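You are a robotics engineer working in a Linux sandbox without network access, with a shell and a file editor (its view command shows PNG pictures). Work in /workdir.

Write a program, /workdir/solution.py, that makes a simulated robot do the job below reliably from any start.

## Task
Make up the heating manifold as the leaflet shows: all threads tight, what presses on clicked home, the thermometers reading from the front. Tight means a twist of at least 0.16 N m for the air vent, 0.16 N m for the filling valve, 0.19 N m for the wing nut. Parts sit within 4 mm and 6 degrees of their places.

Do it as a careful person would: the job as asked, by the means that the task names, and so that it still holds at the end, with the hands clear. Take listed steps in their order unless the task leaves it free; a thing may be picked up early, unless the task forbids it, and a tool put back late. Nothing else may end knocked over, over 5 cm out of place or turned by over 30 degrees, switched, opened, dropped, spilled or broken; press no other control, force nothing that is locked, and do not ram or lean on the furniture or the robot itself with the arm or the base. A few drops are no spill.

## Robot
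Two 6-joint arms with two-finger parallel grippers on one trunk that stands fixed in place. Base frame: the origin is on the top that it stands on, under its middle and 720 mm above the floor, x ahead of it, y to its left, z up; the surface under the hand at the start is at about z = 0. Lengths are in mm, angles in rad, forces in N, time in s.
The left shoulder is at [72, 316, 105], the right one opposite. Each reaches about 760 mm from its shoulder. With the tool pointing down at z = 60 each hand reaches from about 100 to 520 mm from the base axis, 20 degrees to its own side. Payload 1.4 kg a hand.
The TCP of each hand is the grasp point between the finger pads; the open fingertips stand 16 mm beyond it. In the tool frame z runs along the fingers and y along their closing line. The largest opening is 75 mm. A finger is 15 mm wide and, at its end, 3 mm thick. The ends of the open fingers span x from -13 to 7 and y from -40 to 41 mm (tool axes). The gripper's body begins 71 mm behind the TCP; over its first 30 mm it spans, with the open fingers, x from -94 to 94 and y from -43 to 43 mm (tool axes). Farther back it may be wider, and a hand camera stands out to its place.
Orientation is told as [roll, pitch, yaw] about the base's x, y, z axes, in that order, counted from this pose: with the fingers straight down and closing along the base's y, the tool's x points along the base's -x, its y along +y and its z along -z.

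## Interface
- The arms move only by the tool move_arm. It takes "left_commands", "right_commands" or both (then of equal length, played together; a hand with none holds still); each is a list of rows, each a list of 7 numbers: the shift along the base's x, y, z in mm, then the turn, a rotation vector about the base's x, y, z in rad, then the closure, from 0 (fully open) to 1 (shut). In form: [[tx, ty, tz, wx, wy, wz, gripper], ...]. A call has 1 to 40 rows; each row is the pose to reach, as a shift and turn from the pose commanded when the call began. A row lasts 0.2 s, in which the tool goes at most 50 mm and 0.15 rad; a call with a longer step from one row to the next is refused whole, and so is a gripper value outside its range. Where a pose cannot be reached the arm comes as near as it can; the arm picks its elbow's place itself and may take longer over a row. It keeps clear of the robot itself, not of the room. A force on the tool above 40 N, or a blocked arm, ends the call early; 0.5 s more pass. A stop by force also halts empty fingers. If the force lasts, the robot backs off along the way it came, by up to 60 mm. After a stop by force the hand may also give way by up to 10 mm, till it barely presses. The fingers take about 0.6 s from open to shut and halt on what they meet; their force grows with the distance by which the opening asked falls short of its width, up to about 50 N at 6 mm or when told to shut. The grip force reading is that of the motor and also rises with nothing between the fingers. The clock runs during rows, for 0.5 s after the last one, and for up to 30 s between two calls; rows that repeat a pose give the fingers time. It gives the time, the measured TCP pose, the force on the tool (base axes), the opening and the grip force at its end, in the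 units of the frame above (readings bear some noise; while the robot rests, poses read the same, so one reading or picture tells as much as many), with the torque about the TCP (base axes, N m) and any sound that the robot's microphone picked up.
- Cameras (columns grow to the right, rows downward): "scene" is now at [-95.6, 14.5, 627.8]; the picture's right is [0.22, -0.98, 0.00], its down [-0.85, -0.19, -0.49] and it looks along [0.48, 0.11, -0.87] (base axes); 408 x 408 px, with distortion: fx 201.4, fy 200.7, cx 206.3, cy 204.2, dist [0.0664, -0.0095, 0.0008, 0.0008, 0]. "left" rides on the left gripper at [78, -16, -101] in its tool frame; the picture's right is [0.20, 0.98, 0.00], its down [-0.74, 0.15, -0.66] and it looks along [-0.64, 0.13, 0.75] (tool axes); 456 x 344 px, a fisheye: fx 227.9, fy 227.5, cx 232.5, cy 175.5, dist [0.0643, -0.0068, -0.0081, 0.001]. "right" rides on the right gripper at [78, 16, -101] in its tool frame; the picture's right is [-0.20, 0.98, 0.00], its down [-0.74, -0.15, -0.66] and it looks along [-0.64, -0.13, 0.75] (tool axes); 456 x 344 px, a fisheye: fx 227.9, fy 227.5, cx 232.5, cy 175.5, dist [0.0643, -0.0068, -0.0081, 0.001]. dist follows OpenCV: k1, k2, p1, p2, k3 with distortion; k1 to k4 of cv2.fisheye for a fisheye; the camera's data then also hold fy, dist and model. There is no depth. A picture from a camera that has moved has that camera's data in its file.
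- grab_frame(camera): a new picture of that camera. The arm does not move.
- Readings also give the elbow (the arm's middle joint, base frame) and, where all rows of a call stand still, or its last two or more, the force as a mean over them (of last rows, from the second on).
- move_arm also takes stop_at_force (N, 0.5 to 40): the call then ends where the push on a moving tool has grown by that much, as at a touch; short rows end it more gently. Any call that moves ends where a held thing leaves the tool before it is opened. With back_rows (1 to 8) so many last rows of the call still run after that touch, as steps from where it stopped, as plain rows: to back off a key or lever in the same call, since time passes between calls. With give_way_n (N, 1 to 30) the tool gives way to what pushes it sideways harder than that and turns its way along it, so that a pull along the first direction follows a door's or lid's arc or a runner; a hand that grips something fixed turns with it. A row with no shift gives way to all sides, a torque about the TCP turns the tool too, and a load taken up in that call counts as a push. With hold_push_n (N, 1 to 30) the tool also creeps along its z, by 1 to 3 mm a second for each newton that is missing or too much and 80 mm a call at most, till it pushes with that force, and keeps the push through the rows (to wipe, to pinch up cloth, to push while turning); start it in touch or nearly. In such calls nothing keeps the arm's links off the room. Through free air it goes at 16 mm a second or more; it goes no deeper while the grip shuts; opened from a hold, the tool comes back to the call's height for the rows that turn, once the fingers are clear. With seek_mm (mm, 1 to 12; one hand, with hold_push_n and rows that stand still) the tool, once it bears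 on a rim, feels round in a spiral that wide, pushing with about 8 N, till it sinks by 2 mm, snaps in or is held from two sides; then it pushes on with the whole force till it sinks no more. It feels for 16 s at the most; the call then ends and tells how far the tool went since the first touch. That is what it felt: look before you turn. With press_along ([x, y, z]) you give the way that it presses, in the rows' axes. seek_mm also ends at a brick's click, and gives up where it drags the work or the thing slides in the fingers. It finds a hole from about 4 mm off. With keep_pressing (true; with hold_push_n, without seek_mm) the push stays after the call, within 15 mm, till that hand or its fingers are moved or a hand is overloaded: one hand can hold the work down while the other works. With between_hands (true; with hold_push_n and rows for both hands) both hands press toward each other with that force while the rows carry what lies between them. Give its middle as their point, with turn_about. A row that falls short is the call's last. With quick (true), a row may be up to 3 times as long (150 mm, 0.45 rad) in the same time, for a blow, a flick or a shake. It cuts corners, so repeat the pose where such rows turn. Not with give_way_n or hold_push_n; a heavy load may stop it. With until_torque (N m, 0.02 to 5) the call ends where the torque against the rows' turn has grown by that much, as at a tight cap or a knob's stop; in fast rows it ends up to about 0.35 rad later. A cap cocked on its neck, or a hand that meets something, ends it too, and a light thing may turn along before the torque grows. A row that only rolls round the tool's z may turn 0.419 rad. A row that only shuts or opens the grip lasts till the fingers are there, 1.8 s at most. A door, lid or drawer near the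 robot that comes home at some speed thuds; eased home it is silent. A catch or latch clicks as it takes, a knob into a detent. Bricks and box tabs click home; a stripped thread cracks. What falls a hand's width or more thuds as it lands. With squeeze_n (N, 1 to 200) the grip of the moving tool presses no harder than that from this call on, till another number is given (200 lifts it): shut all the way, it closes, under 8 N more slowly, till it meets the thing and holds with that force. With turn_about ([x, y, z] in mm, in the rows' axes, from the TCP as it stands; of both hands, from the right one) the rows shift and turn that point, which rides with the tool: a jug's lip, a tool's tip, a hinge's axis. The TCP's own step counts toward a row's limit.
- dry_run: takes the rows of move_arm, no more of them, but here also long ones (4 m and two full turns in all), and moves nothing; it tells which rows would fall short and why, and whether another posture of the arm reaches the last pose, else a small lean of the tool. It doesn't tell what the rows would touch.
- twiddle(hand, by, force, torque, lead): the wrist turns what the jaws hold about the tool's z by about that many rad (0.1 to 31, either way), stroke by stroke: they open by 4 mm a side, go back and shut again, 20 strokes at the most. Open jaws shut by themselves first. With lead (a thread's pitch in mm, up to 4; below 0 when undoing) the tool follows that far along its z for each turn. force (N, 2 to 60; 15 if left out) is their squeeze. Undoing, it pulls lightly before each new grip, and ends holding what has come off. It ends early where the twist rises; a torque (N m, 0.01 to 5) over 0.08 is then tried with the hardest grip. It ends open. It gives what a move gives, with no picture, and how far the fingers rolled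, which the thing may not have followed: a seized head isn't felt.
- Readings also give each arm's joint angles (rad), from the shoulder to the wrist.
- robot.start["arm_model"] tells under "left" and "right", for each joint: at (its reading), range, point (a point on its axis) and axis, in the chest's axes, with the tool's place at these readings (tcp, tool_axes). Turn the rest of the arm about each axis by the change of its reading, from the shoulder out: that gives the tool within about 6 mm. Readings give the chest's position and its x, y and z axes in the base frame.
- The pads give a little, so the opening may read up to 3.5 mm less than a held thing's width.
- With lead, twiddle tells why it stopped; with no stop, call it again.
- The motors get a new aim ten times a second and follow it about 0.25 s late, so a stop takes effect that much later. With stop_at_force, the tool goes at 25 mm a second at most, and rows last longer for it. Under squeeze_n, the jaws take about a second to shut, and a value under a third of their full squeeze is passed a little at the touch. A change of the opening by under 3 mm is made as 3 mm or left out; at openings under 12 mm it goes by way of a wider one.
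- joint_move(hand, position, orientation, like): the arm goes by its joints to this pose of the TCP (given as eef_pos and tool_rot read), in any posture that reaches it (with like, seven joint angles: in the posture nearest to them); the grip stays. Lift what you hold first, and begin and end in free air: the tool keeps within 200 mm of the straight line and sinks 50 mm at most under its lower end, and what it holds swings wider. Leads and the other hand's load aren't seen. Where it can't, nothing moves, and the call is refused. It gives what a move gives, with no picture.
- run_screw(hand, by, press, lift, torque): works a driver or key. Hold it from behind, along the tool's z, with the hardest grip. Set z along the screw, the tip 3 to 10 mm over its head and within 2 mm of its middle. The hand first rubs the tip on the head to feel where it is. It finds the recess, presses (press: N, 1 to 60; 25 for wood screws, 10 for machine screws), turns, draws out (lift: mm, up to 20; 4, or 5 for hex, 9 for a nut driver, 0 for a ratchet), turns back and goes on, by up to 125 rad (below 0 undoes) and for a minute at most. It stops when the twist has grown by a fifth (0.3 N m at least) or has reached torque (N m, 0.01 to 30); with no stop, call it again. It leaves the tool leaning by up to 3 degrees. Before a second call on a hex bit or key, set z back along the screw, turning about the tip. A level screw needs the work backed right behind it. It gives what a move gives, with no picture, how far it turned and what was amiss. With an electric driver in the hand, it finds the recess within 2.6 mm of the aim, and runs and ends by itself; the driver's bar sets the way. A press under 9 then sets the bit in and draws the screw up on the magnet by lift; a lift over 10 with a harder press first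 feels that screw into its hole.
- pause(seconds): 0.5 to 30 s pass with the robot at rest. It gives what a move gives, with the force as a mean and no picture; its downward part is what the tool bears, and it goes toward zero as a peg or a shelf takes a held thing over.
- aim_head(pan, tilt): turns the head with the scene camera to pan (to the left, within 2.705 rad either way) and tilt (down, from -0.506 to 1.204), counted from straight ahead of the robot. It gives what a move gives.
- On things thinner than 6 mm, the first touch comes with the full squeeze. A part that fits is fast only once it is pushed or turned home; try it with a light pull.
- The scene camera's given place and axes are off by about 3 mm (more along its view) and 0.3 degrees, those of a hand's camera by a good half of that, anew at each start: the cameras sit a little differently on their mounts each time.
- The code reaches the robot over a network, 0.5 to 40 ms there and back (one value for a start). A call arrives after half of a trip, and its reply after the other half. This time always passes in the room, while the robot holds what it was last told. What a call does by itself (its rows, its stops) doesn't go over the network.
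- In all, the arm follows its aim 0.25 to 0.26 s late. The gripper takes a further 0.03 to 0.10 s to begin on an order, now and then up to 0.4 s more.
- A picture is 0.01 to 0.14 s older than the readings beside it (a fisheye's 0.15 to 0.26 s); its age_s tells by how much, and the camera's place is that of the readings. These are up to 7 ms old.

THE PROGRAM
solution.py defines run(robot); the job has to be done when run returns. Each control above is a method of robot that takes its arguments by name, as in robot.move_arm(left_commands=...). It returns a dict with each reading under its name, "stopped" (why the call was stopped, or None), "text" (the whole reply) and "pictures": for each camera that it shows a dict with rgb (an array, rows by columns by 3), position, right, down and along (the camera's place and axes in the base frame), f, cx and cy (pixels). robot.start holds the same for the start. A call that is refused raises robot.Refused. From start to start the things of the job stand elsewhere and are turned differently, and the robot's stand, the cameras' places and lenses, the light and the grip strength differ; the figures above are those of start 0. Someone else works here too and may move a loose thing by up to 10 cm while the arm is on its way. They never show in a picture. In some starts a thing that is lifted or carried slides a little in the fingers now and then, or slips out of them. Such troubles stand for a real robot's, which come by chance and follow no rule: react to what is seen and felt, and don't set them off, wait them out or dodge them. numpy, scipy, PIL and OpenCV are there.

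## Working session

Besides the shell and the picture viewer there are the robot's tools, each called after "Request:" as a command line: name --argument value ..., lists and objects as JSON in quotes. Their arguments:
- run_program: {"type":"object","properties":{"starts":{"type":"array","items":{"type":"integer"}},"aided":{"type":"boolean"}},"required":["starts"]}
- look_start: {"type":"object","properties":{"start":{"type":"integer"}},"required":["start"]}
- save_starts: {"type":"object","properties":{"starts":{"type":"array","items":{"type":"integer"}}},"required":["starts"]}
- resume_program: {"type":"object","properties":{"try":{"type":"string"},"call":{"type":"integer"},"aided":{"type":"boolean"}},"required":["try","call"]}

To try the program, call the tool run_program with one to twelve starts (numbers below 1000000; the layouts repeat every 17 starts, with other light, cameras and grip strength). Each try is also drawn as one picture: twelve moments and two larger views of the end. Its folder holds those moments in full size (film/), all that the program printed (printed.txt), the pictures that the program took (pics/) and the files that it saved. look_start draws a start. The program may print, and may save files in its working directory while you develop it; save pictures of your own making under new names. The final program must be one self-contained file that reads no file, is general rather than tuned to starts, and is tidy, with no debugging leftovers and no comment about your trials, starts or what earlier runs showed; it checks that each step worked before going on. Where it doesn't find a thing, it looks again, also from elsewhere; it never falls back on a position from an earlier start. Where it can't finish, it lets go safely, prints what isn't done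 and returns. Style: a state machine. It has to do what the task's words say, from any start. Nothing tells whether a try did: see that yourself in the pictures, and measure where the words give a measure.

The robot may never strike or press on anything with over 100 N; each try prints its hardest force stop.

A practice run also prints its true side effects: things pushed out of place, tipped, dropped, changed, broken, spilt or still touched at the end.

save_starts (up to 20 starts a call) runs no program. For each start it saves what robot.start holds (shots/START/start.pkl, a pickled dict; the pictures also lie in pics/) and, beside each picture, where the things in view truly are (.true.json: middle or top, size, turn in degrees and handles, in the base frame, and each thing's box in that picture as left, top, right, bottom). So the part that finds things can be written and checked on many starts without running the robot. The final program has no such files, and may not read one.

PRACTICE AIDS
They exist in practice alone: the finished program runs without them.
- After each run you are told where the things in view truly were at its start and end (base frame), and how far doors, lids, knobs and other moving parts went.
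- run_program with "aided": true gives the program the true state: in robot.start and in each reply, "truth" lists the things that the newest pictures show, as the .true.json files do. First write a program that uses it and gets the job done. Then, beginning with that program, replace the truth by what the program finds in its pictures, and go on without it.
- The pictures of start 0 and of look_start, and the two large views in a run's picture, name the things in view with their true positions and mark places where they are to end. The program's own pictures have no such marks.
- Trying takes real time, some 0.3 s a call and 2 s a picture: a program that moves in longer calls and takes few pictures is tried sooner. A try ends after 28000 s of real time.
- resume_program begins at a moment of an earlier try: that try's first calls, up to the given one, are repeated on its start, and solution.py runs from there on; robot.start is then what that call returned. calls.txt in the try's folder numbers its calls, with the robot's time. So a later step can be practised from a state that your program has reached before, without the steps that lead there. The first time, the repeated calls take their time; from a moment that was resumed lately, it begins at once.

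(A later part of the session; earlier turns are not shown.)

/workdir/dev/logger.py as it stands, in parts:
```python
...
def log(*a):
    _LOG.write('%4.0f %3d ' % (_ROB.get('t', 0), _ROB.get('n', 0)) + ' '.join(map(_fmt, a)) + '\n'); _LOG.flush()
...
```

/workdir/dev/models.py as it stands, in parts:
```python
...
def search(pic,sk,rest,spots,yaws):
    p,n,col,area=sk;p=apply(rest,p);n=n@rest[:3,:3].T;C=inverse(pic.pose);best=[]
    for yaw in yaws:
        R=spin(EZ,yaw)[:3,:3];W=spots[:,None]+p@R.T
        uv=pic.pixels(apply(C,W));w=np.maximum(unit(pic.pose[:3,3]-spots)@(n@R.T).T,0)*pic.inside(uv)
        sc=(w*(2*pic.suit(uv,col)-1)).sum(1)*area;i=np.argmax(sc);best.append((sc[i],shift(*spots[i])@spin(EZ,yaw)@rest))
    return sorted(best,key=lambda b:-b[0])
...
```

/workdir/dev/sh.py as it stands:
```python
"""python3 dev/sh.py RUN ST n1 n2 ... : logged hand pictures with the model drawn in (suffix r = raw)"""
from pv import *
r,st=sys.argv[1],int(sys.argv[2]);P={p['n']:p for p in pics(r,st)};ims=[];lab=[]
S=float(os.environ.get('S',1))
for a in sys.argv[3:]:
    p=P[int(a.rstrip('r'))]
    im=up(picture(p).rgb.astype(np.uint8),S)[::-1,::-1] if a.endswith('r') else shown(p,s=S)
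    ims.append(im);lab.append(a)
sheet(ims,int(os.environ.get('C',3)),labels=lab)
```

View /workdir/v/a.png

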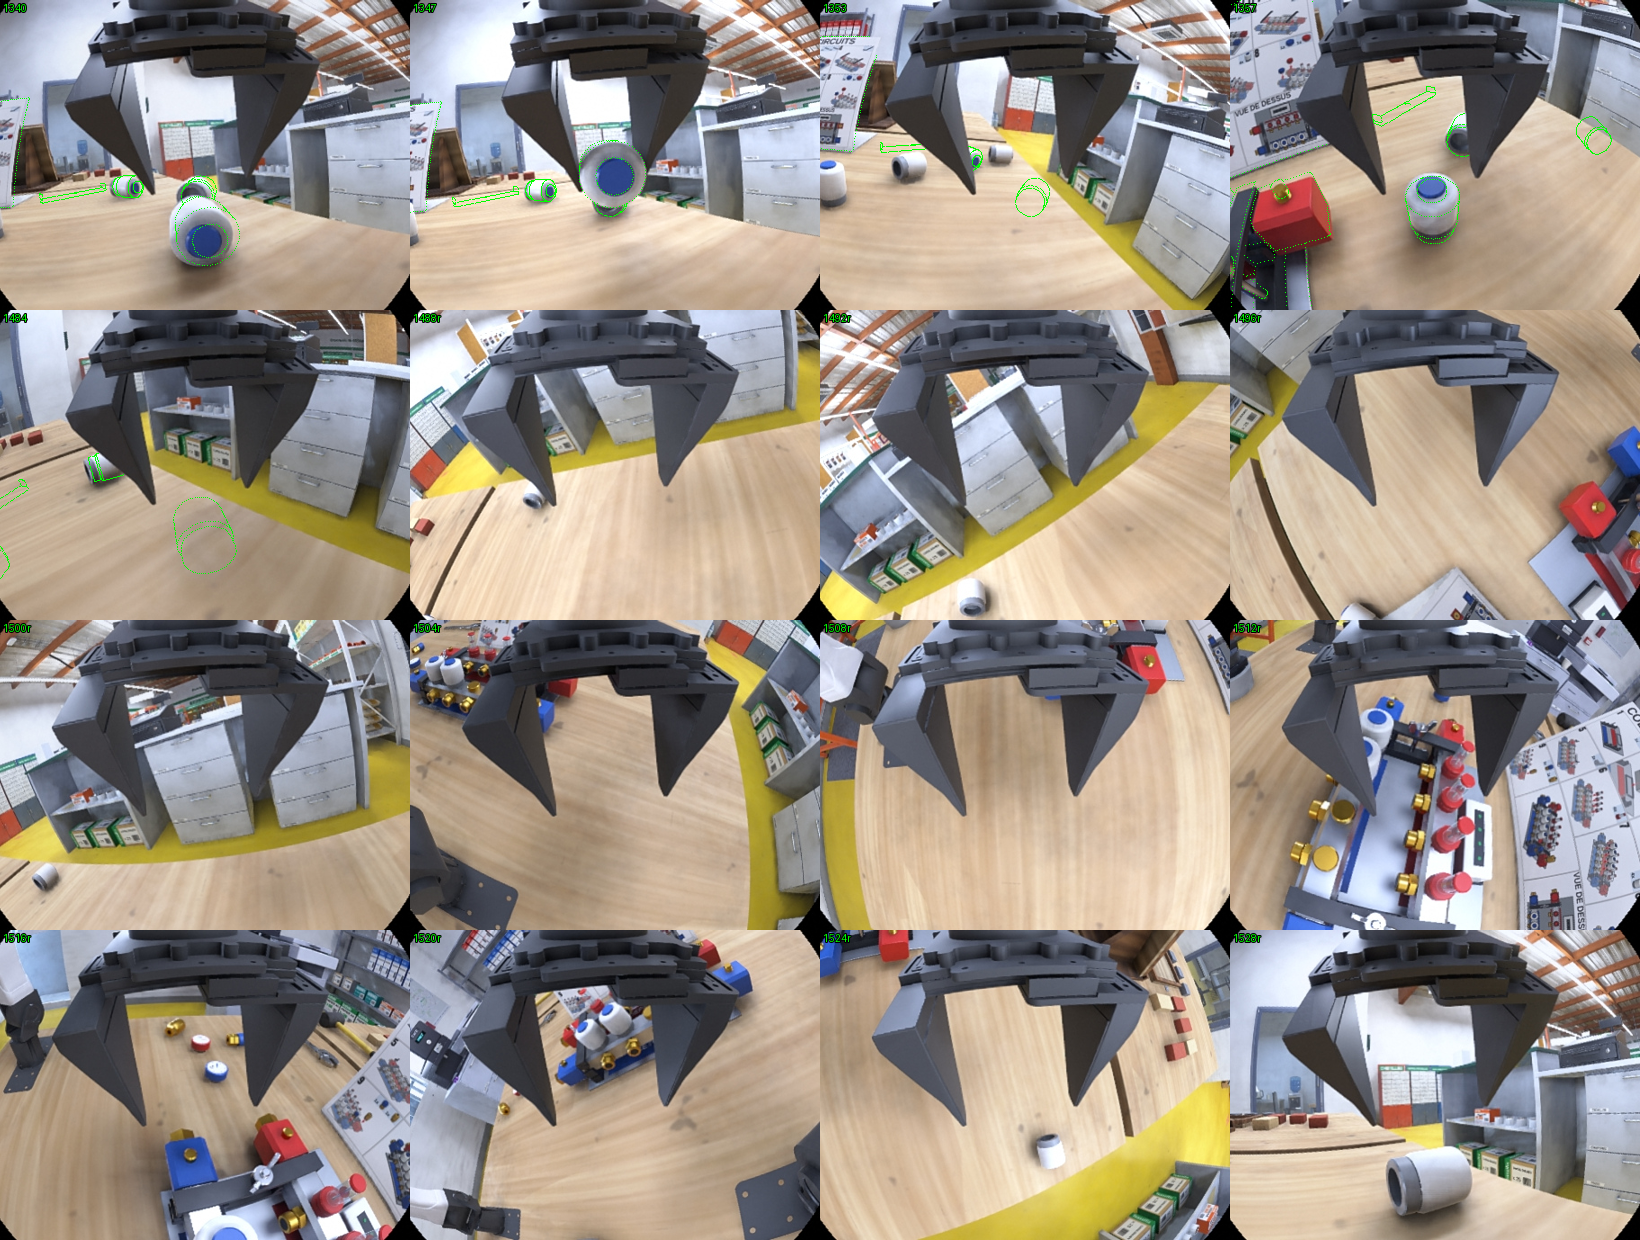

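```bash
cd /workdir/dev && cat > t151.py <<'E'
import glob,re,collections
C=collections.Counter()
for f in sorted(glob.glob('/workdir/runs/02[23]_start*/log.txt')):
    r,st=map(int,re.findall(r'(\d+)_start(\d+)',f)[0])
    L=[l for l in open(f).read().split('\n') if ' remeasure ' in l]
    for a,b in zip(L,L[1:]):
        if a[5:9]==b[5:9]:
            m=re.search(r'remeasure (.*) q (\S+) first \S+ hidden (\w+) n (\S+)',a)
            C['all']+=1
            if float(m[2])<0.3 and m[3]=='False': print(r,st,a[5:9],m[1],m[2],m[4],end=' | ');C['gone']+=1
print(C)
E
python3 t151.py; cd ..; grep -c "left the tool" runs/023*/printed.txt | tr '\n' ' '; grep -h LOST runs/02[23]*/log.txt | cut -c1-55 | awk '{print $4,$5}' | sed 's/ \[.*//' | sort | uniq -c
```

```text
22 74 1505 actuator 0.187 33.1 | 22 75 1545 flow meter 0 8.5 | 22 77 424  control unit on its side 0 1.67 | 23 100 1992 blue thermometer 0.264 16.6 | 23 86 259  control unit on end 0 6 | 23 86 1927 control unit on end 0.03 16 | 23 86 1933 control unit on end 0 6 | 23 86 2567 control unit on end 0 0 | 23 86 2573 control unit on end 0 2 | 23 94 672  clamp on its back 0 0 | 23 94 677  clamp on its back 0 0 | 23 94 1861 clamp on its back 0 0 | 23 94 1917 clamp on its back 0 0 | 23 95 993  actuator 0.275 41.5 | 23 96 512  actuator 0 0.585 | 23 96 523  actuator 0 0.621 | 23 96 534  actuator 0 2.02 | 23 96 633  actuator 0 0 | 23 96 638  actuator 0 2.5 | 23 96 659  actuator 0 1.96 | 23 96 663  actuator 0 0.423 | 23 96 1159 actuator 0 4.52 | 23 96 1163 actuator 0 1.47 | 23 96 1402 actuator 0 1.28 | 23 96 1406 actuator 0 1.8 | 23 96 1422 actuator 0 2.03 | 23 96 1643 actuator 0 1.07 | 23 97 1428 clamp on its back 0 1.95 | 23 99 846  actuator 0.135 24.5 | Counter({'all': 746, 'gone': 29})
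runs/023_start100/printed.txt:6 runs/023_start85/printed.txt:0 runs/023_start86/printed.txt:2 runs/023_start87/printed.txt:3 runs/023_start88/printed.txt:0 runs/023_start90/printed.txt:0 runs/023_start94/printed.txt:3 runs/023_start95/printed.txt:1 runs/023_start96/printed.txt:2 runs/023_start97/printed.txt:4 runs/023_start98/printed.txt:1 runs/023_start99/printed.txt:1      12 actuator
      1 air vent
      2 clamp
      7 control unit
      2 filling valve
      2 flow meter
      1 red bar
      4 wing nut
```

```bash
cd /workdir && for f in runs/02[23]*/log.txt; do grep -B9 "LOST control" $f | grep -v "STATE\|TROUBLE" | cut -c1-150 | sed "s|^|${f:5:12} |" | grep "grip\|hold\|LOST\|!"; done
```

```text
022_start77/  493 281   grip control unit on its back above -1.96 off [-1.0 -2.6 -1.7|-0.003 -0.001 0.010] width 43.5 of 44 loose False F 0.08
022_start77/  495 283    hold control unit on its back sup 0.973 first 0.973 n 89.3 moved [-0.5 -0.4 -0.1|0.004 0.002 0.016] w 43.5
022_start77/  508 288    hold control unit on its back sup 0.905 first 0.905 n 87.3 moved [0.0 0.3 0.4|-0.005 -0.005 -0.003] w 43.5
022_start77/  535 300    LOST control unit on its back [130 -500 0] [('control unit on its back', array([ 197., -536.,   16.]), np.float64(0.27))]
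022_start77/  628 359   grip control unit on its side above -1.11 off [0.7 0.4 -1.0|-0.004 -0.022 0.018] width 33.6 of 33 loose False F 0.03
022_start77/  631 361    hold control unit on its side sup 0.96 first 0.96 n 67 moved [-1.3 0.8 -0.3|0.001 -0.020 0.010] w 33.6
022_start77/  637 365    hold control unit on its side sup 0.825 first 0.825 n 59 moved [0.2 -0.0 0.4|0.004 0.011 -0.005] w 33.6
022_start77/  647 370    LOST control unit on its side [130 -550 0] []
022_start77/  669 384   grip control unit on its back above -0.039 off [1.4 1.3 -0.5|-0.004 -0.026 0.000] width 43.5 of 44 loose False F -0.31
022_start77/  671 386    hold control unit on its back sup 0.867 first 0.867 n 79.3 moved [-1.2 0.3 -0.8|0.002 0.001 0.006] w 43.5
022_start77/  678 390    hold control unit on its back sup 0.946 first 0.946 n 87.7 moved [-0.3 -0.2 0.5|-0.004 -0.003 0.001] w 43.5
022_start77/  696 399    LOST control unit on its back [130 -550 0] [('control unit on end', array([ 144., -544.,   55.]), np.float64(0.75))]
022_start77/  718 408   grip control unit on end above -0.888 off [0.1 -0.0 -0.9|0.039 0.015 -0.007] width 43.8 of 44 loose False F -0.23
022_start77/  721 410    hold control unit on end sup 0.925 first 0.925 n 86.1 moved [-0.3 -3.1 0.4|0.033 0.007 -0.004] w 43.8
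022_start77/  725 414    hold control unit on end sup 0.941 first 0.941 n 87.5 moved [0.1 -0.3 -0.6|0.002 -0.004 -0.001] w 43.8
022_start77/  736 420    LOST control unit on end [130 -550 0] [('control unit on its side', array([ 194., -555.,   22.]), np.float64(0.31)), ('control unit on end
022_start77/  754 430   grip control unit on end above 0.655 off [-1.8 0.1 -0.6|0.004 0.026 -0.008] width 43.5 of 44 loose False F 0.02
022_start77/  758 432    hold control unit on end sup 0.892 first 0.892 n 24.8 moved [-0.5 0.1 -0.6|0.001 -0.021 -0.002] w 43.5
022_start77/  765 436    hold control unit on end sup 0.82 first 0.82 n 27.5 moved [-0.9 0.0 -0.1|-0.001 -0.012 -0.001] w 43.5
022_start77/  775 442    LOST control unit on end [430 -525 0] [('control unit on its side', array([ 194., -555.,   22.]), np.float64(0.31))]
023_start100  478 285   grip control unit above -1.45 off [-1.1 -0.7 -0.9|-0.015 -0.025 0.001] width 43.5 of 44 loose False F -0.12
023_start100  480 286     ! move_arm stopped in row 8 (left hand): the held thing left the tool; the commanded pose is now the measured one
023_start100  484 290    LOST control unit [598 139 0] [('control unit', array([604., 138.,  16.]), np.float64(0.84)), ('control unit on its back', array([678.,  3
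023_start86/  456 250   grip control unit above 0.074 off [-0.0 -0.8 0.1|0.002 0.013 0.016] width 43.5 of 44 loose False F 0.19
023_start86/  459 251     ! move_arm stopped in row 9 (right hand): the held thing left the tool; the commanded pose is now the measured one
023_start86/  462 255    LOST control unit [132 79.4 0] [('control unit', array([133.,  91.,  16.]), np.float64(0.76)), ('control unit on its back', array([ 36., 2
```

```bash
cd /workdir && cat src/f_arm.py
```

```text
# ---------------------------------------------------------------------------------------------- an arm

STIFFNESS = np.array([80e3, 80e3, 80e3, 10e3, 10e3, 10e3])
FLEX = np.array([1.0, 1.2, 2.5, 5.0, 5.0, 5.0]) * 1e-6
FRICTION = np.array([0.005, 0.008, 0.019, 0.0215, 0.0185, 0.0145])
SCATTER = np.array([0.0013, 0.008, 0.008, 0.003, 0.0022, 0.0025])
PLAY = np.array([0.0025, 0.0015, 0.001, 0.001, 0.001, 0.0015])
SCRUB_PUSH = 4.5
USUAL_ERROR = np.r_[np.zeros(6), 0, 0, -4, 0, -0.018, 0, 0.005, 0.008, 0.008]
ERROR_SPREAD = np.r_[0.012, 0.015, 0.02, 0.05, 0.035, 0.05, 10, 10, 4, 0.01, 0.008, 0.012, 0.004, 0.008, 0.006]


class Trouble(Exception):
    """A step didn't go as planned; the state machine decides how to go on."""


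class NoWay(Trouble):
    """A place can't be come at; the arm is still in free air."""


class Slipped(Trouble):
    """The load has left the fingers."""


class Barred(Trouble):
    """The robot's own guard, or something in the way of the arm itself, has kept it from going on."""


class Unseen(Trouble):
    """The manifold is not where it was thought to be."""


def say(*words):
    print(*words, flush=True)


def reported_pose(reply, hand):
    roll, pitch, yaw = reply[hand + '_tool_rot']
    return pose(reply[hand + '_eef_pos'], rotation(yaw * EZ) @ rotation(pitch * EY) @ rotation(roll * EX) @ TOOL_DOWN)


def roll_pitch_yaw(T):
    R = T[:3, :3] @ TOOL_DOWN
    return [math.atan2(R[2, 1], R[2, 2]), -math.asin(R[2, 0]), math.atan2(R[1, 0], R[0, 0])]


class Arm:
    """One arm: its readings, the error of those readings, and moves that allow for the joints' friction.

    Joint angles are as the motors read them; tool poses are true ones. error holds the joints' offsets, the shift
    and turn of the trunk, and the sag of three joints.
    """

    def __init__(self, robot, hand):
        self.robot, self.hand = robot, hand
        self.error, self.sense = USUAL_ERROR.copy(), np.zeros(6)
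        self.mount = self.told_mount = inverse(reported_pose(robot.start, hand)) @ Picture(robot.start['pictures'][hand]).pose
        self.q = self.aim = backward(hand, reported_pose(robot.start, hand))
        self.opening, self.adrift = OPEN, True
        self.load, self.held, self.firm, self.heard = None, None, True, ''
        self.note(robot.start)

    def note(self, reply, aims=()):
        """Takes in the readings after a call that led through these aims."""
        q = refined(self.hand, np.delete(reply[self.hand + '_joint angles'], 2), reported_pose(reply, self.hand), 0.0004)
        middle, band = self.aim_for(q, 0) - q, self.friction(q)
        for aim in aims:
            step = np.clip(self.q, aim - middle - band, aim - middle + band) - self.q
            self.sense, self.q = np.clip(self.sense + step / PLAY, -1, 1), self.q + step
        if not len(aims):
            self.sense = np.clip(self.sense + (q - self.q) / PLAY, -1, 1)
        self.q, self.reply = q, reply
        self.width, self.twist = reply[self.hand + '_width'], reply[self.hand + '_moment'][2]
        self.push = reply.get(self.hand + '_mean force', reply[self.hand + '_force'])[2]
        self.heard += str(reply.get('heard') or '')

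    @staticmethod
    def deviation(q, error):
        fore, pitch = np.sin(q[..., 1] + q[..., 2] - CRANK), np.sin(q[..., 1:4].sum(-1))
        sag = np.zeros_like(q)
        sag[..., 1:4] = error[12:] * np.stack([np.sin(q[..., 1]) + 0.6 * fore, fore + 0.33 * pitch, pitch], -1)
        return error[:6] + sag

    def slackened(self):
        """The joint angles less the play that the last movement has left and the flex under the load."""
        return self.q - PLAY * self.sense - FLEX * self.bearing(self.q)

    def tool(self, q=None, error=None, links=False):
        q, error = self.slackened() if q is None else q, self.error if error is None else error
        T, centres = forward(self.hand, q + self.deviation(q, error), True)
        trunk = self.trunk(error)
        return (trunk @ T, apply(trunk, centres)) if links else trunk @ T

    @staticmethod
    def trunk(error):
        return nudged(shift(z=CHEST), error[6:12]) @ shift(z=-CHEST)

    def joints(self, T):
        q = backward(self.hand, inverse(self.trunk(self.error)) @ T)
        return q - self.deviation(q, self.error)

    def near_joints(self, T):
        """Joint angles that put the TCP at T, with the tool leaning outward where the wrist can't bend far enough."""
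        T = np.array(T)
        for _ in range(5):
            q = self.joints(T)
            excess = np.clip(np.maximum(q[..., 3] - HIGHEST[3] + 0.07, 0.2 * (LOWEST[2] + 0.07 - q[..., 2])), 0, 0.3)
            turn = SIDE[self.hand] * q[..., 0]
            axis = np.cross(np.stack([np.sin(turn), -np.cos(turn), 0 * turn], -1)[..., None, :], -np.eye(3))
            lean = 0.6 * excess[..., None, None]
            T[..., :3, :3] = (np.eye(3) + np.sin(lean) * axis + (1 - np.cos(lean)) * axis @ axis) @ T[..., :3, :3]
        return self.joints(T)

    def rows(self, aims, opening, step=44.0):
        """Rows for move_arm that lead from the present aim through these aims, and the aim of each row."""
        dense = [self.aim]
        for goal in aims:
            for count in itertools.count(1):
                piece = np.linspace(dense[-1], goal, count + 1)
                T = forward(self.hand, piece)
                if (np.linalg.norm(np.diff(T[:, :3, 3], axis=0), axis=1).max() < step
                        and np.linalg.norm(np.diff(T[:, :3, :3], axis=0), axis=(1, 2)).max() < step / 230):
                    break
            dense += list(piece[1:])
        T = forward(self.hand, np.array(dense))
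        steps = np.array([difference(A, T[0]) for A in T])
        for before, step in zip(steps, steps[1:]):
            if length(step[3:] - before[3:]) > pi:
                step[3:] -= 2 * pi * unit(step[3:])
        return [[*map(float, step), 1 - opening / OPEN] for step in steps[1:]], dense[1:]

    def send(self, aims, opening=None, rest=0, step=44.0, **options):
        """Leads the motors' aim through the given joint angles, then lets rest rows pass."""
        self.opening = self.opening if opening is None else float(np.clip(opening, 0, OPEN))
        aims = [np.clip(q, LOWEST + 0.004, HIGHEST - 0.004) for q in aims]
        aims += aims[-1:] * rest
        while aims:
            rows, aims = self.rows(aims, self.opening, step)
            count = next((k for k, row in enumerate(rows) if k == 40 or length(row[3:6]) > 2.9), len(rows))
            self.note(self.robot.move_arm(**{self.hand + '_commands': rows[:count]}, **options), aims[:count])
            if self.reply['stopped'] or 'short' in self.reply['text']:
                self.aim, self.adrift = self.q, True
                why = self.reply['stopped'] or 'it fell short'
                barred = any(word in self.reply['text'] for word in ('short', 'body', 'forearm'))
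                sort = Slipped if 'left the tool' in why else Barred if barred else Trouble
                raise sort(f'the {self.hand} arm was stopped ({why})')
            self.aim, aims = aims[count - 1], aims[count:]

    def would_pass(self, path):
        """Whether the robot's own guard lets the arm follow this path."""
        rows = self.rows(path, self.opening, 70.0)[0]
        rows = rows[::-1][::math.ceil(len(rows) / 40)][::-1]
        try:
            return 'short' not in self.robot.dry_run(**{self.hand + '_commands': rows})['text']
        except self.robot.Refused:
            return False

    def would_reach(self, q, opening):
        """Whether the robot's own guard allows this posture at all."""
        row = [*map(float, difference(forward(self.hand, q), forward(self.hand, self.aim))), 1 - opening / OPEN]
        try:
            return 'no clear posture' not in self.robot.dry_run(**{self.hand + '_commands': [row]})['text']
        except self.robot.Refused:
            return True

    def anchor(self):
        """Sets the motors' aim outright: move_arm only shifts it, and after a stop or a long way it is uncertain."""
        aim = np.clip(self.aim_for(self.q, 0) if self.adrift else self.aim, LOWEST + 0.01, HIGHEST - 0.01)
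        T, self.adrift = forward(self.hand, aim), False
        try:
            self.note(self.robot.joint_move(hand=self.hand, position=T[:3, 3].tolist(), orientation=roll_pitch_yaw(T),
                                            like=np.insert(aim, 2, 0).tolist()))
            self.aim = aim
        except self.robot.Refused as refusal:
            say('trouble:', refusal)

    def back_off(self, height, opening):
        """After a stop: eases off, sets the fingers and goes straight up."""
        self.anchor()
        self.grip(opening)
        self.rise(height)

    def torques(self, q, force, point, torque=(0, 0, 0)):
        """The joints' torques (N mm) with which the tool exerts a force at this point of its own, and a torque."""
        lever = forward(self.hand, q)[:3, :3] @ point
        return jacobian(self.hand, q).T @ np.r_[force, np.cross(lever, force) + torque]

    def lead(self, q, force, point, torque=(0, 0, 0)):
        """How far the aim must run ahead of q for the tool to exert them without moving."""
        return self.torques(q, force, point, torque) * (1 / STIFFNESS + FLEX)

    def bearing(self, q):
        """The joints' torques that carry the load."""
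        if self.load is None:
            return np.zeros(6)
        return self.torques(q, self.load.kind.weight * EZ, apply(self.held, self.load.kind.middle))

    def friction(self, q):
        """How far each joint lags behind its aim; at the shoulder this grows with the weight that it bears."""
        weight = abs(sin(q[1]) + 0.6 * sin(q[1] + q[2] - CRANK) + 0.2 * sin(q[1:4].sum()))
        return FRICTION + np.eye(6)[1] * 0.016 * weight

    def aim_for(self, q, way):
        """The aim that brings the joints to q when they move this way (-1, 0 or 1 each)."""
        band = self.friction(q)
        return q + self.bearing(q) / STIFFNESS + way * band - 0.2 * (band - FRICTION)

    def follow(self, path, opening=None, rest=3, step=44.0, exact=False, halt=0):
        """Moves along a path of postures, each joint's aim running ahead by its lag.

        exact takes that lag up before each leg, and halt is the number of rows for which it waits at each corner.
        """
        aims, last, way = [], self.q, np.zeros(6)
        for q in path:
            q = q + FLEX * self.bearing(q)
            before, way = way, np.where(np.abs(q - last) > 0.004, np.sign(q - last), 0)
            aims += aims[-1:] * halt + [self.aim_for(last, 0.8 * way)] * int(exact and (way != before).any())
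            aims.append(self.aim_for(q, way))
            last = q
        self.send(aims, opening, rest, step)

    def jog(self, steps, extra=0.0):
        """A small move of some joints, while the others stay at rest in the middle of their friction."""
        start, way = self.q, np.sign(steps)
        count = int(np.abs(steps).max() / 0.012) + 2
        self.send([self.aim_for(start + t * steps, way * min(1.0, 0.75 + t)) + t * way * extra
                   for t in np.linspace(0, 1, count)], rest=3)

    def raised(self, q, heights):
        """The postures with the TCP at these heights above that of q; far out, only shoulder and wrist move."""
        start, postures = forward(self.hand, q)[:3, 3], np.tile(q, (len(heights), 1))
        outward = (start - arm_base(self.hand)) * (1, 1, 0)
        if length(outward) < 190:
            return backward(self.hand, np.array([shift(z=h) @ forward(self.hand, q) for h in heights]))
        outward = unit(outward)
        for _ in range(4):
            T, centres = forward(self.hand, postures, True)
            miss = start + np.outer(heights, EZ) - T[:, :3, 3]
            shoulder, knuckle = (T[:, :3, 3] - centres[:, k] for k in (0, 2))
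            postures[:, 1] -= miss[:, 2] / np.maximum(shoulder @ outward, 90)
            miss = start - forward(self.hand, postures)[:, :3, 3]
            postures[:, 3] -= miss @ outward / np.maximum(-knuckle[:, 2], 150)
            postures[:, 3] = np.minimum(postures[:, 3], max(q[3], HIGHEST[3] - 0.04))
        return postures

    def correction(self, goal, point, slack):
        """Joint steps that bring the tool to goal, and the miss that remains if only the shoulder moves.

        point is the tool's point that matters most, slack what may be missed there (3 shifts, 3 turns). The shoulder
        is always free, as it makes the last way down; other joints move only where that is worth their scatter.
        """
        lowered, offset = self.slackened(), shift(*point)
        for _ in range(3):
            lowered[1] += (goal @ offset - self.tool(lowered) @ offset)[2, 3] / self.sink(lowered, point)
        T = self.tool(lowered)
        J = self.rates(lowered, point)
        miss = difference(goal @ offset, T @ offset)
        A, b, best = J / slack[:, None], miss / slack, (np.inf, None)
        for mask in itertools.product((0, 1), (1,), (0, 1), (0, 1), (0, 1), (0, 1)):
            steps = np.linalg.solve((A.T @ A) * np.outer(mask, mask) + np.eye(6) * 50, (A.T @ b) * mask)
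            noise = (np.delete(A, 2, 0) * SCATTER * mask)[:, [0, 2, 3, 4, 5]]
            cost = length(b - A @ steps) ** 2 + (noise ** 2).sum() + 0.15 * sum(mask)
            best = min(best, (cost, steps), key=lambda pair: pair[0])
        return best[1] + lowered - self.slackened(), miss

    def rates(self, q, point):
        """The shift of a point of the tool and the tool's turn for a unit step of each joint."""
        J = jacobian(self.hand, q)
        J[:3] += np.cross(J[3:].T, forward(self.hand, q)[:3, :3] @ point).T
        return J

    def sink(self, q, point):
        """How far a point of the tool moves up for a unit step of the shoulder."""
        T, centres = forward(self.hand, q, True)
        return -max(float((apply(T, point) - centres[0]) @ unit(centres[0] - arm_base(self.hand))), 60.0)

    def approach(self, goal, point, slack, above, opening=None):
        """From over goal, comes straight down till the tool is this far above it."""
        q, height = self.slackened() + self.correction(goal, point, slack)[0], (self.tool() - goal)[2, 3]
        self.follow(self.raised(q, np.linspace(height, above, int(abs(height - above) / 15) + 2)), opening, step=14.0, exact=True)

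    def rise(self, height, opening=None):
        heights = np.linspace(0, height, int(height / 12) + 2)[1:]
        self.follow(self.raised(self.slackened(), heights), opening, step=16.0, exact=True)

    def steer(self, goal, point, slack, tries=6):
        """Trims the posture until lowering the shoulder alone leads to goal. Gives the miss that remains."""
        extra = np.zeros(6)
        for _ in range(tries):
            steps, miss = self.correction(goal, point, slack)
            steps[1], start = 0, self.q
            if not steps.any() or length(miss / slack) < 1:
                return miss
            below = (goal - self.tool(self.slackened() + steps))[2] @ (*point, 1)
            steps[1] = (below > -1) * (below + 3) / self.sink(self.q, point)
            self.jog(steps + PLAY * (np.sign(steps) - self.sense) * (steps != 0), extra)
            stuck = (steps != 0) & ((self.q - start) * np.sign(steps) < 0.4 * np.abs(steps))
            extra = np.where(stuck, extra + 0.18 * FRICTION, extra / 2)
        return self.correction(goal, point, slack)[1]

    def lower(self, height, point, within=1.5):
        """Lowers a point of the tool to this height with the shoulder alone; gives how far above it stays."""
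        for attempt in range(3):
            above = apply(self.tool(), point)[2] - height
            if above < within or attempt == 2:
                return above
            self.jog(np.eye(6)[1] * above / -self.sink(self.q, point), 0.005 * attempt)

    def scrub(self, point, radius, turn, first):
        """Rubs the load to and fro on the rim that it rests on, with the wrist; says whether it has sunk in.

        The strokes form a star of this radius that begins at the heading first; turn is a wiggle about the upright.
        """
        centre, drag, top = self.q, 1.2, None
        J = self.rates(centre, point)
        wrist = np.vstack([np.zeros((3, 3)), np.linalg.pinv(J[[0, 1, 5], 3:] * [[1], [1], [100]], 0.02) * (1, 1, 100)])
        for k in range(11):
            reach = (radius + 0.45 * drag + 0.5) * (k > 0)
            azimuth = first + (k - 1) * 0.8 * pi + (k > 5) * 0.2 * pi
            start, goal = self.q, centre + wrist @ (reach * cos(azimuth), reach * sin(azimuth), turn * (k % 3 - 1))
            goal[:3] = start[:3]
            stroke, way = (J[:3] @ (goal - start)) * (1, 1, 0), np.tanh((goal - start) / 0.003) + np.eye(6)[1]
            force = drag * unit(stroke) * (k > 0) - SCRUB_PUSH * EZ
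            lead = self.torques(start, force, point) / STIFFNESS
            self.send([self.aim_for(start + t * (goal - start), way) + lead for t in (0.25, 0.5, 0.75, 1)], rest=1)
            height, short = apply(self.tool(), point)[2], (J[:3] @ (goal - self.q)) @ unit(stroke)
            log('     scrub', k, 'at', (J[:3] @ (self.q - centre)), 'short', short, 'drag', drag, 'F', self.push)
            top = height if top is None else top
            if height < top - 3:
                break
            drag = float(np.clip(drag + 0.17 * short * (k > 0), 0.3, 7))
        self.send([self.aim_for(np.r_[self.q[:3], centre[3:]], np.eye(6)[1])], rest=2)
        return height < top - 3

    def bear_down(self, point, most):
        """Pushes the load straight down, harder and harder till it is heard to snap home, and eases off again."""
        q = self.q
        for force in np.arange(8, most + 4, 3):
            self.send([self.aim_for(q, 0) + self.lead(q, -force * EZ, point)], rest=3)
            log('     press', force, 'F', self.push, 'z', apply(self.tool(), point)[2], self.heard)
            if self.snapped() or self.push > most:
                break
        q = self.q - FLEX * self.torques(self.q, -force * EZ, point)
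        self.send([self.aim_for(q, 0) + self.lead(q, -f * EZ, point) for f in np.linspace(force, 0, 5)], rest=2)

    def snapped(self):
        return 'snap' in self.heard or 'click' in self.heard

    def grip(self, opening):
        self.send([self.aim_for(self.q, 0)], opening, rest=3)

    def look(self):
        """A picture from the hand's camera, with the camera's true pose and the hand's own shape."""
        picture = Picture(self.robot.grab_frame(camera=self.hand)['pictures'][self.hand])
        self.q = refined(self.hand, self.q, picture.pose @ inverse(self.told_mount), 0.001)
        picture.arm, picture.q, picture.opening = self, self.slackened(), self.width
        picture.update()
        return picture

    def find_mount(self, pictures):
        """Measures where the camera really sits on the hand, from how it sees the fingers."""
        steps = []
        for picture in pictures:
            shape, T = picture.hand[0]
            fit = fit_edges(picture, shape, T, information([2.5] * 3 + [0.003] * 3), ground=ANY, spans=(12, 8, 5, 3, 2))
            if fit.support > 0.7:
                steps.append(difference(inverse(fit.pose), self.mount))
        if steps:
            self.mount = nudged(self.mount, np.median(steps, 0))


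class Calibration:
    """Fits the errors of both arms' readings to what their cameras have seen.

    sightings are (picture, Fit) of the plate. landmarks are parts at rest, each with the height of its middle and a
    list of (picture, ray); the rays must meet at that height. The arms share all errors but the joints' offsets.
    """

    def __init__(self, arms):
        self.arms, self.sightings, self.landmarks = arms, [], []
        self.usual, self.spread = (np.r_[v[:6], v] for v in (USUAL_ERROR, ERROR_SPREAD))
        self.errors = self.usual.copy()

    def share(self, arm, errors):
        first = 6 * self.arms.index(arm)
        return np.r_[errors[first:first + 6], errors[12:]]

    def solve(self, plate):
        steps = self.spread * 1e-3
        for _ in range(3):
            @functools.lru_cache(None)
            def cameras(view):
                return np.array([view.arm.tool(view.q, self.share(view.arm, self.errors + step))
                                 for step in (0, *np.diag(steps))]) @ view.arm.mount

            terms = []
            for view, fit in self.sightings:
                seen = inverse(cameras(view)) @ plate
                J = np.array([difference(T, seen[0]) for T in seen[1:]]).T / steps
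                spread = 4 * fit.cov + J[:, :12] @ J[:, :12].T * 0.0015 ** 2 + np.diag([0.2] * 3 + [6e-6] * 3)
                terms.append((J, difference(fit.pose, seen[0]), np.linalg.inv(spread)))
            for height, views in self.landmarks:
                T = np.array([cameras(view) for view, _ in views])
                rays = np.einsum('neij,nj->nei', T[..., :3, :3], np.array([ray for _, ray in views]))
                p = (T[..., :3, 3] + rays * (height - T[..., 2:3, 3]) / rays[..., 2:])[..., :2]
                for spot in p - p.mean(0):
                    terms.append(((spot[1:] - spot[0]).T / steps, -spot[0], np.eye(2) / 1.3 ** 2))
            matrix = np.diag(1 / self.spread ** 2)
            vector = matrix @ (self.usual - self.errors)
            for J, miss, weight in terms:
                weight = weight / max(1.0, math.sqrt(miss @ weight @ miss / len(miss)) / 2)
                matrix, vector = matrix + J.T @ weight @ J, vector + J.T @ weight @ miss
            self.errors = self.errors + np.linalg.solve(matrix, vector)
        for arm in self.arms:
            arm.error = self.share(arm, self.errors)
```

```bash
cd /workdir && for s in 85 86; do awk '/DONE right clamp/{f=1} /DONE left clamp/{f=0} f' runs/023_start$s/log.txt | grep "PLAN\|TROUBLE\|grip\|lowered\|set down" | cut -c1-130 | awk '/lowered/{n++; if(n%4!=1) next} {print}'; echo; done
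```

```text
 762 485 PLAN left clamp [312 -325 9.62] merit 0.945 right cost 5.1566877 final True tilt 0.781
 774 494   grip clamp above 0.537 off [0.2 0.6 0.4|0.012 0.019 -0.007] width 19.2 of 20 loose False F 0.16
 802 510   lowered [-1.5 -1.0 25.5|0.044 -0.031 -0.001] F 4.2
 901 568   lowered [-0.5 1.2 25.6|0.038 -0.023 -0.004] F 3.92
1010 629   lowered [7.4 21.3 9.7|0.056 -0.019 0.006] F 3.8
1049 650 TROUBLE the clamp does not go onto its place
1134 697   lowered [-1.8 0.6 27.8|0.077 -0.043 0.005] F 2.45
1262 771   lowered [3.7 1.8 24.6|0.055 -0.072 -0.001] F 3.8
1313 800 TROUBLE the clamp does not go onto its place
1329 808   set down clamp miss [1.5 -0.9 -0.0|0.003 -0.012 -0.002] above 3.84 F 6.49 lean 0.018
1332 814 PLAN left clamp [309 -327 11.5] merit 0.945 right cost 5.1426506 final True tilt 0.771
1343 823   grip clamp above 0.633 off [-0.1 -0.0 0.9|0.007 0.009 -0.003] width 19 of 20 loose False F 0.22
1389 849   lowered [-3.3 -0.9 25.0|0.012 -0.028 0.001] F 4.09

 704 430 PLAN left clamp [480 -400 8.34] merit 0.933 right cost 0.3669127 final True tilt 0.389
 716 439   grip clamp above -0.189 off [-0.5 -0.6 -0.0|0.011 0.012 -0.002] width 19.2 of 20 loose False F 0.21
 750 461   lowered [0.3 0.4 24.5|0.035 -0.043 0.003] F 4.51
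 828 513   lowered [-0.1 -0.8 24.6|0.024 -0.020 0.002] F 3.1
 917 571   lowered [0.4 2.1 25.7|0.025 0.003 -0.000] F 3.19
 989 618 TROUBLE the clamp does not go onto its place
1001 626   lowered [0.4 -0.3 23.9|0.034 -0.030 -0.002] F 3.86
1071 674   lowered [0.1 0.1 25.5|0.027 0.004 0.002] F 3.19
1154 729   lowered [-0.0 1.3 25.6|0.001 -0.009 0.001] F 3.6
1228 779 TROUBLE the clamp does not go onto its place
1239 785   set down clamp miss [0.4 -1.2 -0.0|0.006 -0.017 0.015] above 1.32 F 0.51 lean 0.012
1242 788 PLAN left clamp [480 -398 8.25] merit 0.933 right cost 0.35857153 final True tilt 0.385
1253 798   grip clamp above 2.19 off [2.0 0.0 1.5|0.005 0.013 -0.008] width 19.2 of 20 loose False F 0.33
1273 811   lowered [0.8 0.3 23.4|0.014 -0.036 0.002] F 3.68
```

```bash
cd /workdir && awk '/DONE right clamp/{f=1} /DONE left clamp/{f=0} f' runs/023_start86/log.txt | grep -v scrub | sed -n 9,50p | cut -c1-170; echo; awk '/DONE right clamp/{f=1} /DONE left clamp/{f=0} f' runs/023_start86/log.txt | tail -32 | cut -c1-170
```

```text
 718 441    hold clamp sup 0.855 first 0.855 n 84 moved [0.3 -0.2 -0.5|0.003 0.002 0.004] w 19.2
 718 441 STATE offer
 724 445    hold clamp sup 0.577 first 0.577 n 49.5 moved [-0.064 -0.093 0.188 0 -0.001 -0.001] w 19.2
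 724 445    manifold sup 0.854 n 650 off [0.5 -3.8 -1.0|-0.001 0.001 -0.005]
 724 445    SEEN [-0.6 8.2 47.8|0.077 -0.061 0.017] h 46.6 view -0.11
 727 447    hold clamp sup 0.515 first 0.515 n 41.3 moved [-0.054 0.009 0.031 0 0 -0] w 19.2
 727 447    manifold sup 0.824 n 616 off [0.6 -3.7 -1.3|-0.001 -0.001 -0.005]
 727 447    SEEN [0.0 4.0 30.1|0.034 -0.043 0.009] h 29.8 view -0.113
 738 453   steered [-0.5 1.2 -0.0|-0.001 0.040 0.007] from [0.2 -3.5 -0.0|-0.021 0.033 -0.009] spot [-0 -0] drift [-0 0]
 738 454    hold clamp sup 0.457 first 0.306 n 43.3 moved [6.2 0.6 -4.8|0.001 -0.010 -0.003] w 19.2
 738 454    manifold sup 0.814 n 624 off [0.6 -2.9 -0.2|0.002 -0.003 -0.006]
 738 454    SEEN [-7.1 -0.7 31.5|0.011 -0.060 -0.003] h 26.3 view -0.096
 744 457   steered [-0.6 -0.0 -0.0|-0.024 0.046 -0.001] from [7.4 1.3 -0.0|0.004 0.048 0.003] spot [-0 -0] drift [-0 0]
 744 458    hold clamp sup 0.449 first 0.449 n 42.2 moved [0.0 0.1 -0.3|0.001 0.001 -0.002] w 19.2
 744 458    manifold sup 0.821 n 572 off [-1.1 -1.8 -0.1|-0.000 0.001 -0.002]
 744 458    SEEN [2.7 -0.4 32.8|0.042 -0.062 -0.001] h 34.8 view -0.08
 746 459   steered [0.1 -0.3 -0.0|-0.032 0.038 -0.004] from [-2.4 1.0 -0.0|-0.025 0.048 0.001] spot [-0 -0] drift [-0 0]
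 750 461   lowered [0.3 0.4 24.5|0.035 -0.043 0.003] F 4.51
 750 462    hold clamp sup 0.514 first 0.514 n 49.8 moved [0.109 0.021 -0.135 -0 0.002 -0] w 19.2
 750 462    manifold sup 0.814 n 592 off [-1.2 -1.5 -1.5|-0.001 -0.000 -0.002]
 750 462    SEEN [0.3 0.1 26.0|0.036 -0.039 0.004] h 26.2 view -0.083
 773 476   lowered [6.5 0.3 26.4|0.029 -0.054 0.002] F 4.51
 773 477    hold clamp sup 0.455 first 0.455 n 43.6 moved [0.1 0.0 -0.2|0.000 0.003 -0.001] w 19.2
 773 477    manifold sup 0.816 n 547 off [-0.7 -2.7 -1.1|-0.003 0.002 -0.001]
 773 477    SEEN [5.6 1.5 26.4|0.031 -0.053 0.003] h 30.5 view -0.107
 777 480    hold clamp sup 0.416 first 0.416 n 34.2 moved [-0.004 0.038 -0.145 0.001 0.001 -0] w 19.2
 777 480    manifold sup 0.83 n 551 off [-0.4 -2.6 0.3|-0.003 0.000 -0.002]
 777 480    SEEN [5.4 1.6 31.3|0.039 -0.060 0.003] h 35.3 view -0.101
 784 484   steered [-0.0 -0.3 -0.0|-0.021 0.028 0.001] from [-5.8 -1.5 -0.0|-0.025 0.048 -0.003] spot [-0.4 -0.4] drift [0.185 0.073]
 784 485    hold clamp sup 0.466 first 0.466 n 44.7 moved [-0.071 -0.015 0.067 0 -0.001 -0.001] w 19.2
 784 485    manifold sup 0.8 n 593 off [-1.1 -0.8 -0.9|-0.000 0.001 0.001]
 784 485    SEEN [0.6 -1.3 30.5|0.030 -0.040 -0.003] h 31.1 view -0.078
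 786 486   steered [-0.094 -0.036 -0 -0.025 0.023 0.002] from [-1.0 1.3 -0.0|-0.018 0.029 0.003] spot [-0.4 -0.4] drift [0.185 0.073]
 790 488   lowered [0.2 0.0 25.7|0.031 -0.029 -0.003] F 3.51
 790 489    hold clamp sup 0.473 first 0.473 n 45.7 moved [0.034 -0.008 -0.009 0 0.001 -0] w 19.2
 790 489    manifold sup 0.807 n 587 off [-0.8 -1.1 -1.4|0.000 -0.001 -0.002]
 790 489    SEEN [-0.3 0.2 25.9|0.029 -0.026 0.001] h 25.7 view -0.092
 814 503   lowered [1.6 -3.0 25.9|0.020 -0.025 -0.005] F 3.26
 814 504    hold clamp sup 0.504 first 0.504 n 47.6 moved [0.1 0.1 -0.2|-0.001 0.003 -0.002] w 19.2
 814 504    manifold sup 0.808 n 591 off [-0.8 -2.5 -1.2|-0.001 0.002 -0.005]
 814 504    SEEN [0.7 -1.8 25.9|0.021 -0.023 0.001] h 26.6 view -0.086
 817 507    hold clamp sup 0.494 first 0.494 n 45.6 moved [-0.054 0.004 0.098 -0 -0.001 0] w 19.2

1277 814      scrub 1 at [-2.04 1.82 -0.179] short -0.014 drag 1.2 F 4.1
1278 815      scrub 2 at [1.84 -1.34 -0.065] short -0.126 drag 1.2 F 6.9
1280 816      scrub 3 at [-1.96 4.05 -22.4] short 4.82 drag 1.18 F 0.9
1284 819   lowered [1.1 1.3 0.9|-0.010 0.016 -0.009] F 2.93
1284 820    hold clamp sup 0.56 first 0.516 n 50.3 moved [6.3 0.3 -4.2|-0.000 -0.026 -0.001] w 18.9
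1284 820    manifold sup 0.779 n 578 off [-0.4 -1.5 -0.6|0.001 -0.001 0.001]
1284 820    SEEN [-7.7 2.5 1.9|-0.012 -0.006 -0.005] h -4.14 view -0.147
1284 820 STATE fasten
1284 820    aside [2.18 2.95]
1287 822    hold clamp sup 0.523 first 0.523 n 34.5 moved [0.173 0.105 -0.185 -0.002 -0.003 -0.005] w 18.9
1287 822    manifold sup 0.792 n 592 off [-1.1 -0.6 0.4|0.001 -0.002 0.003]
1287 822    SEEN [-8.2 2.2 4.1|-0.009 -0.011 0.000] h -2.25 view -0.139
1300 831    hold clamp sup 0.548 first 0.548 n 41.8 moved [0.7 0.4 -1.8|0.003 0.015 0.007] w 18.9
1300 831    manifold sup 0.802 n 582 off [-0.9 -1.9 -0.8|-0.000 0.005 -0.006]
1300 831    SEEN [-8.5 2.8 3.6|-0.005 0.003 0.009] h -3.06 view -0.131
1300 831    aside [3.55 2.07]
1302 833    hold clamp sup 0.502 first 0.502 n 36.9 moved [-0.1 -0.1 0.3|-0.002 -0.008 -0.005] w 18.9
1302 833    manifold sup 0.8 n 582 off [-1.7 -0.3 0.3|0.001 0.003 -0.002]
1302 833    SEEN [-8.3 2.7 3.8|-0.004 -0.005 0.015] h -2.66 view -0.126
1316 842    hold clamp sup 0.51 first 0.51 n 32.8 moved [-0.056 -0.005 0.043 0 0.002 0] w 18.9
1316 842    manifold sup 0.797 n 578 off [-1.0 -0.7 -1.0|0.001 0.003 -0.005]
1316 842    SEEN [-8.3 2.9 3.3|-0.002 0.001 0.015] h -3.14 view -0.129
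1316 842    aside [4.14 1.82]
1318 844    hold clamp sup 0.57 first 0.57 n 41.8 moved [-0.1 -0.1 0.5|-0.001 -0.005 -0.001] w 18.9
1318 844    manifold sup 0.808 n 585 off [-1.6 -0.2 0.3|0.001 0.003 -0.003]
1318 844    SEEN [-8.0 2.9 3.0|-0.001 -0.005 0.016] h -3.17 view -0.127
1332 853    hold clamp sup 0.558 first 0.558 n 42.4 moved [-0.0 0.1 -0.2|0.001 0.002 0.002] w 18.9
1332 853    manifold sup 0.808 n 587 off [-0.7 -1.5 -1.0|0.001 0.004 -0.006]
1332 853    SEEN [-8.0 3.0 3.0|0.002 -0.003 0.013] h -3.25 view -0.128
1335 855 STATE check
1335 856    manifold sup 0.803 n 730 off [-1.3 0.3 -0.1|0.001 0.001 -0.001]
1335 856    seated clamp sup 0.68 n 40.6 off [0.0 2.0 0.8|-0.006 0.013 0.011]
```

```bash
cd /workdir/dev && cat > t152.py <<'E'
import glob,re,numpy as np
for f in sorted(glob.glob('/workdir/runs/02[123]_start*/log.txt')):
    r,st=map(int,re.findall(r'(\d+)_start(\d+)',f)[0]);state='';out=[]
    for l in open(f):
        if 'STATE' in l: state=l.split()[-1]
        m=re.search(r'hold (.*) sup (\S+) first (\S+) n (\S+) moved \[(.*)\]',l)
        if m:
            v=[float(x) for x in re.findall(r'-?[\d.]+',m[5])]
            if np.linalg.norm(v[:3])>3 and m[2]!=m[3] and float(m[2])>0.42: out.append(f'{l[5:9]} {state} {m[1][-5:]} {m[2]}/{m[3]} n{m[4]} {v[0]:.0f},{v[2]:.0f}')
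    if out: print(r,st,' | '.join(out[:9]))
E
python3 t152.py; S=1.3 python3 sh.py 23 86 441 447 454 458 458r 820r
```

```text
21 53 402  pick2  edge 0.643/0.618 n38.1 -3,2 | 1322 pick2  edge 0.741/0.44 n38.3 -3,2
21 57 396  pick2 aning 0.78/0.462 n47.1 -5,-2
21 65 596  set_down  edge 0.749/0.538 n41.6 -4,1 | 1083 pick2  back 0.987/0.595 n76 6,-7
22 68 372  offer d bar 0.795/0.385 n219 2,7 | 2229 pick valve 0.934/0.641 n69.1 -4,6 | 2749 offer  vent 0.95/0.723 n84.1 5,-3
22 70 1489 offer meter 0.501/0.272 n18 2,3
23 85 630  offer clamp 0.476/0.017 n12.4 -9,1 | 633  offer clamp 0.582/0.237 n10.7 12,-4 | 687  offer clamp 0.483/0 n28 -10,13 | 804  set_down clamp 0.865/0.05 n36.9 6,-6
23 86 388  offer e bar 0.678/0.284 n187 4,6 | 454  offer clamp 0.457/0.306 n43.3 6,-5 | 783  set_down clamp 0.877/0.613 n85.1 -6,3 | 820  offer clamp 0.56/0.516 n50.3 6,-4
23 87 1907 pick uator 0.518/0.368 n78.8 8,2
23 88 1676 pick valve 0.707/0.493 n53.3 1,-3 | 1871 offer  vent 0.846/0.503 n77.3 6,-3
23 90 315  offer d bar 0.821/0.22 n239 7,9 | 351  offer e bar 0.825/0.475 n209 3,4 | 410  pick clamp 0.979/0.607 n107 16,15 | 2098 pick  vent 0.642/0.521 n60.5 1,-5
23 94 575  offer clamp 0.53/0.345 n44.4 6,-8
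23 95 439  pick d bar 0.766/0.535 n198 -1,-4 | 1103 offer g nut 0.627/0.093 n60.6 -6,14
23 98 473  offer clamp 0.619/0.504 n48.3 3,-3 | 2090 pick valve 0.87/0.504 n24 6,6
```

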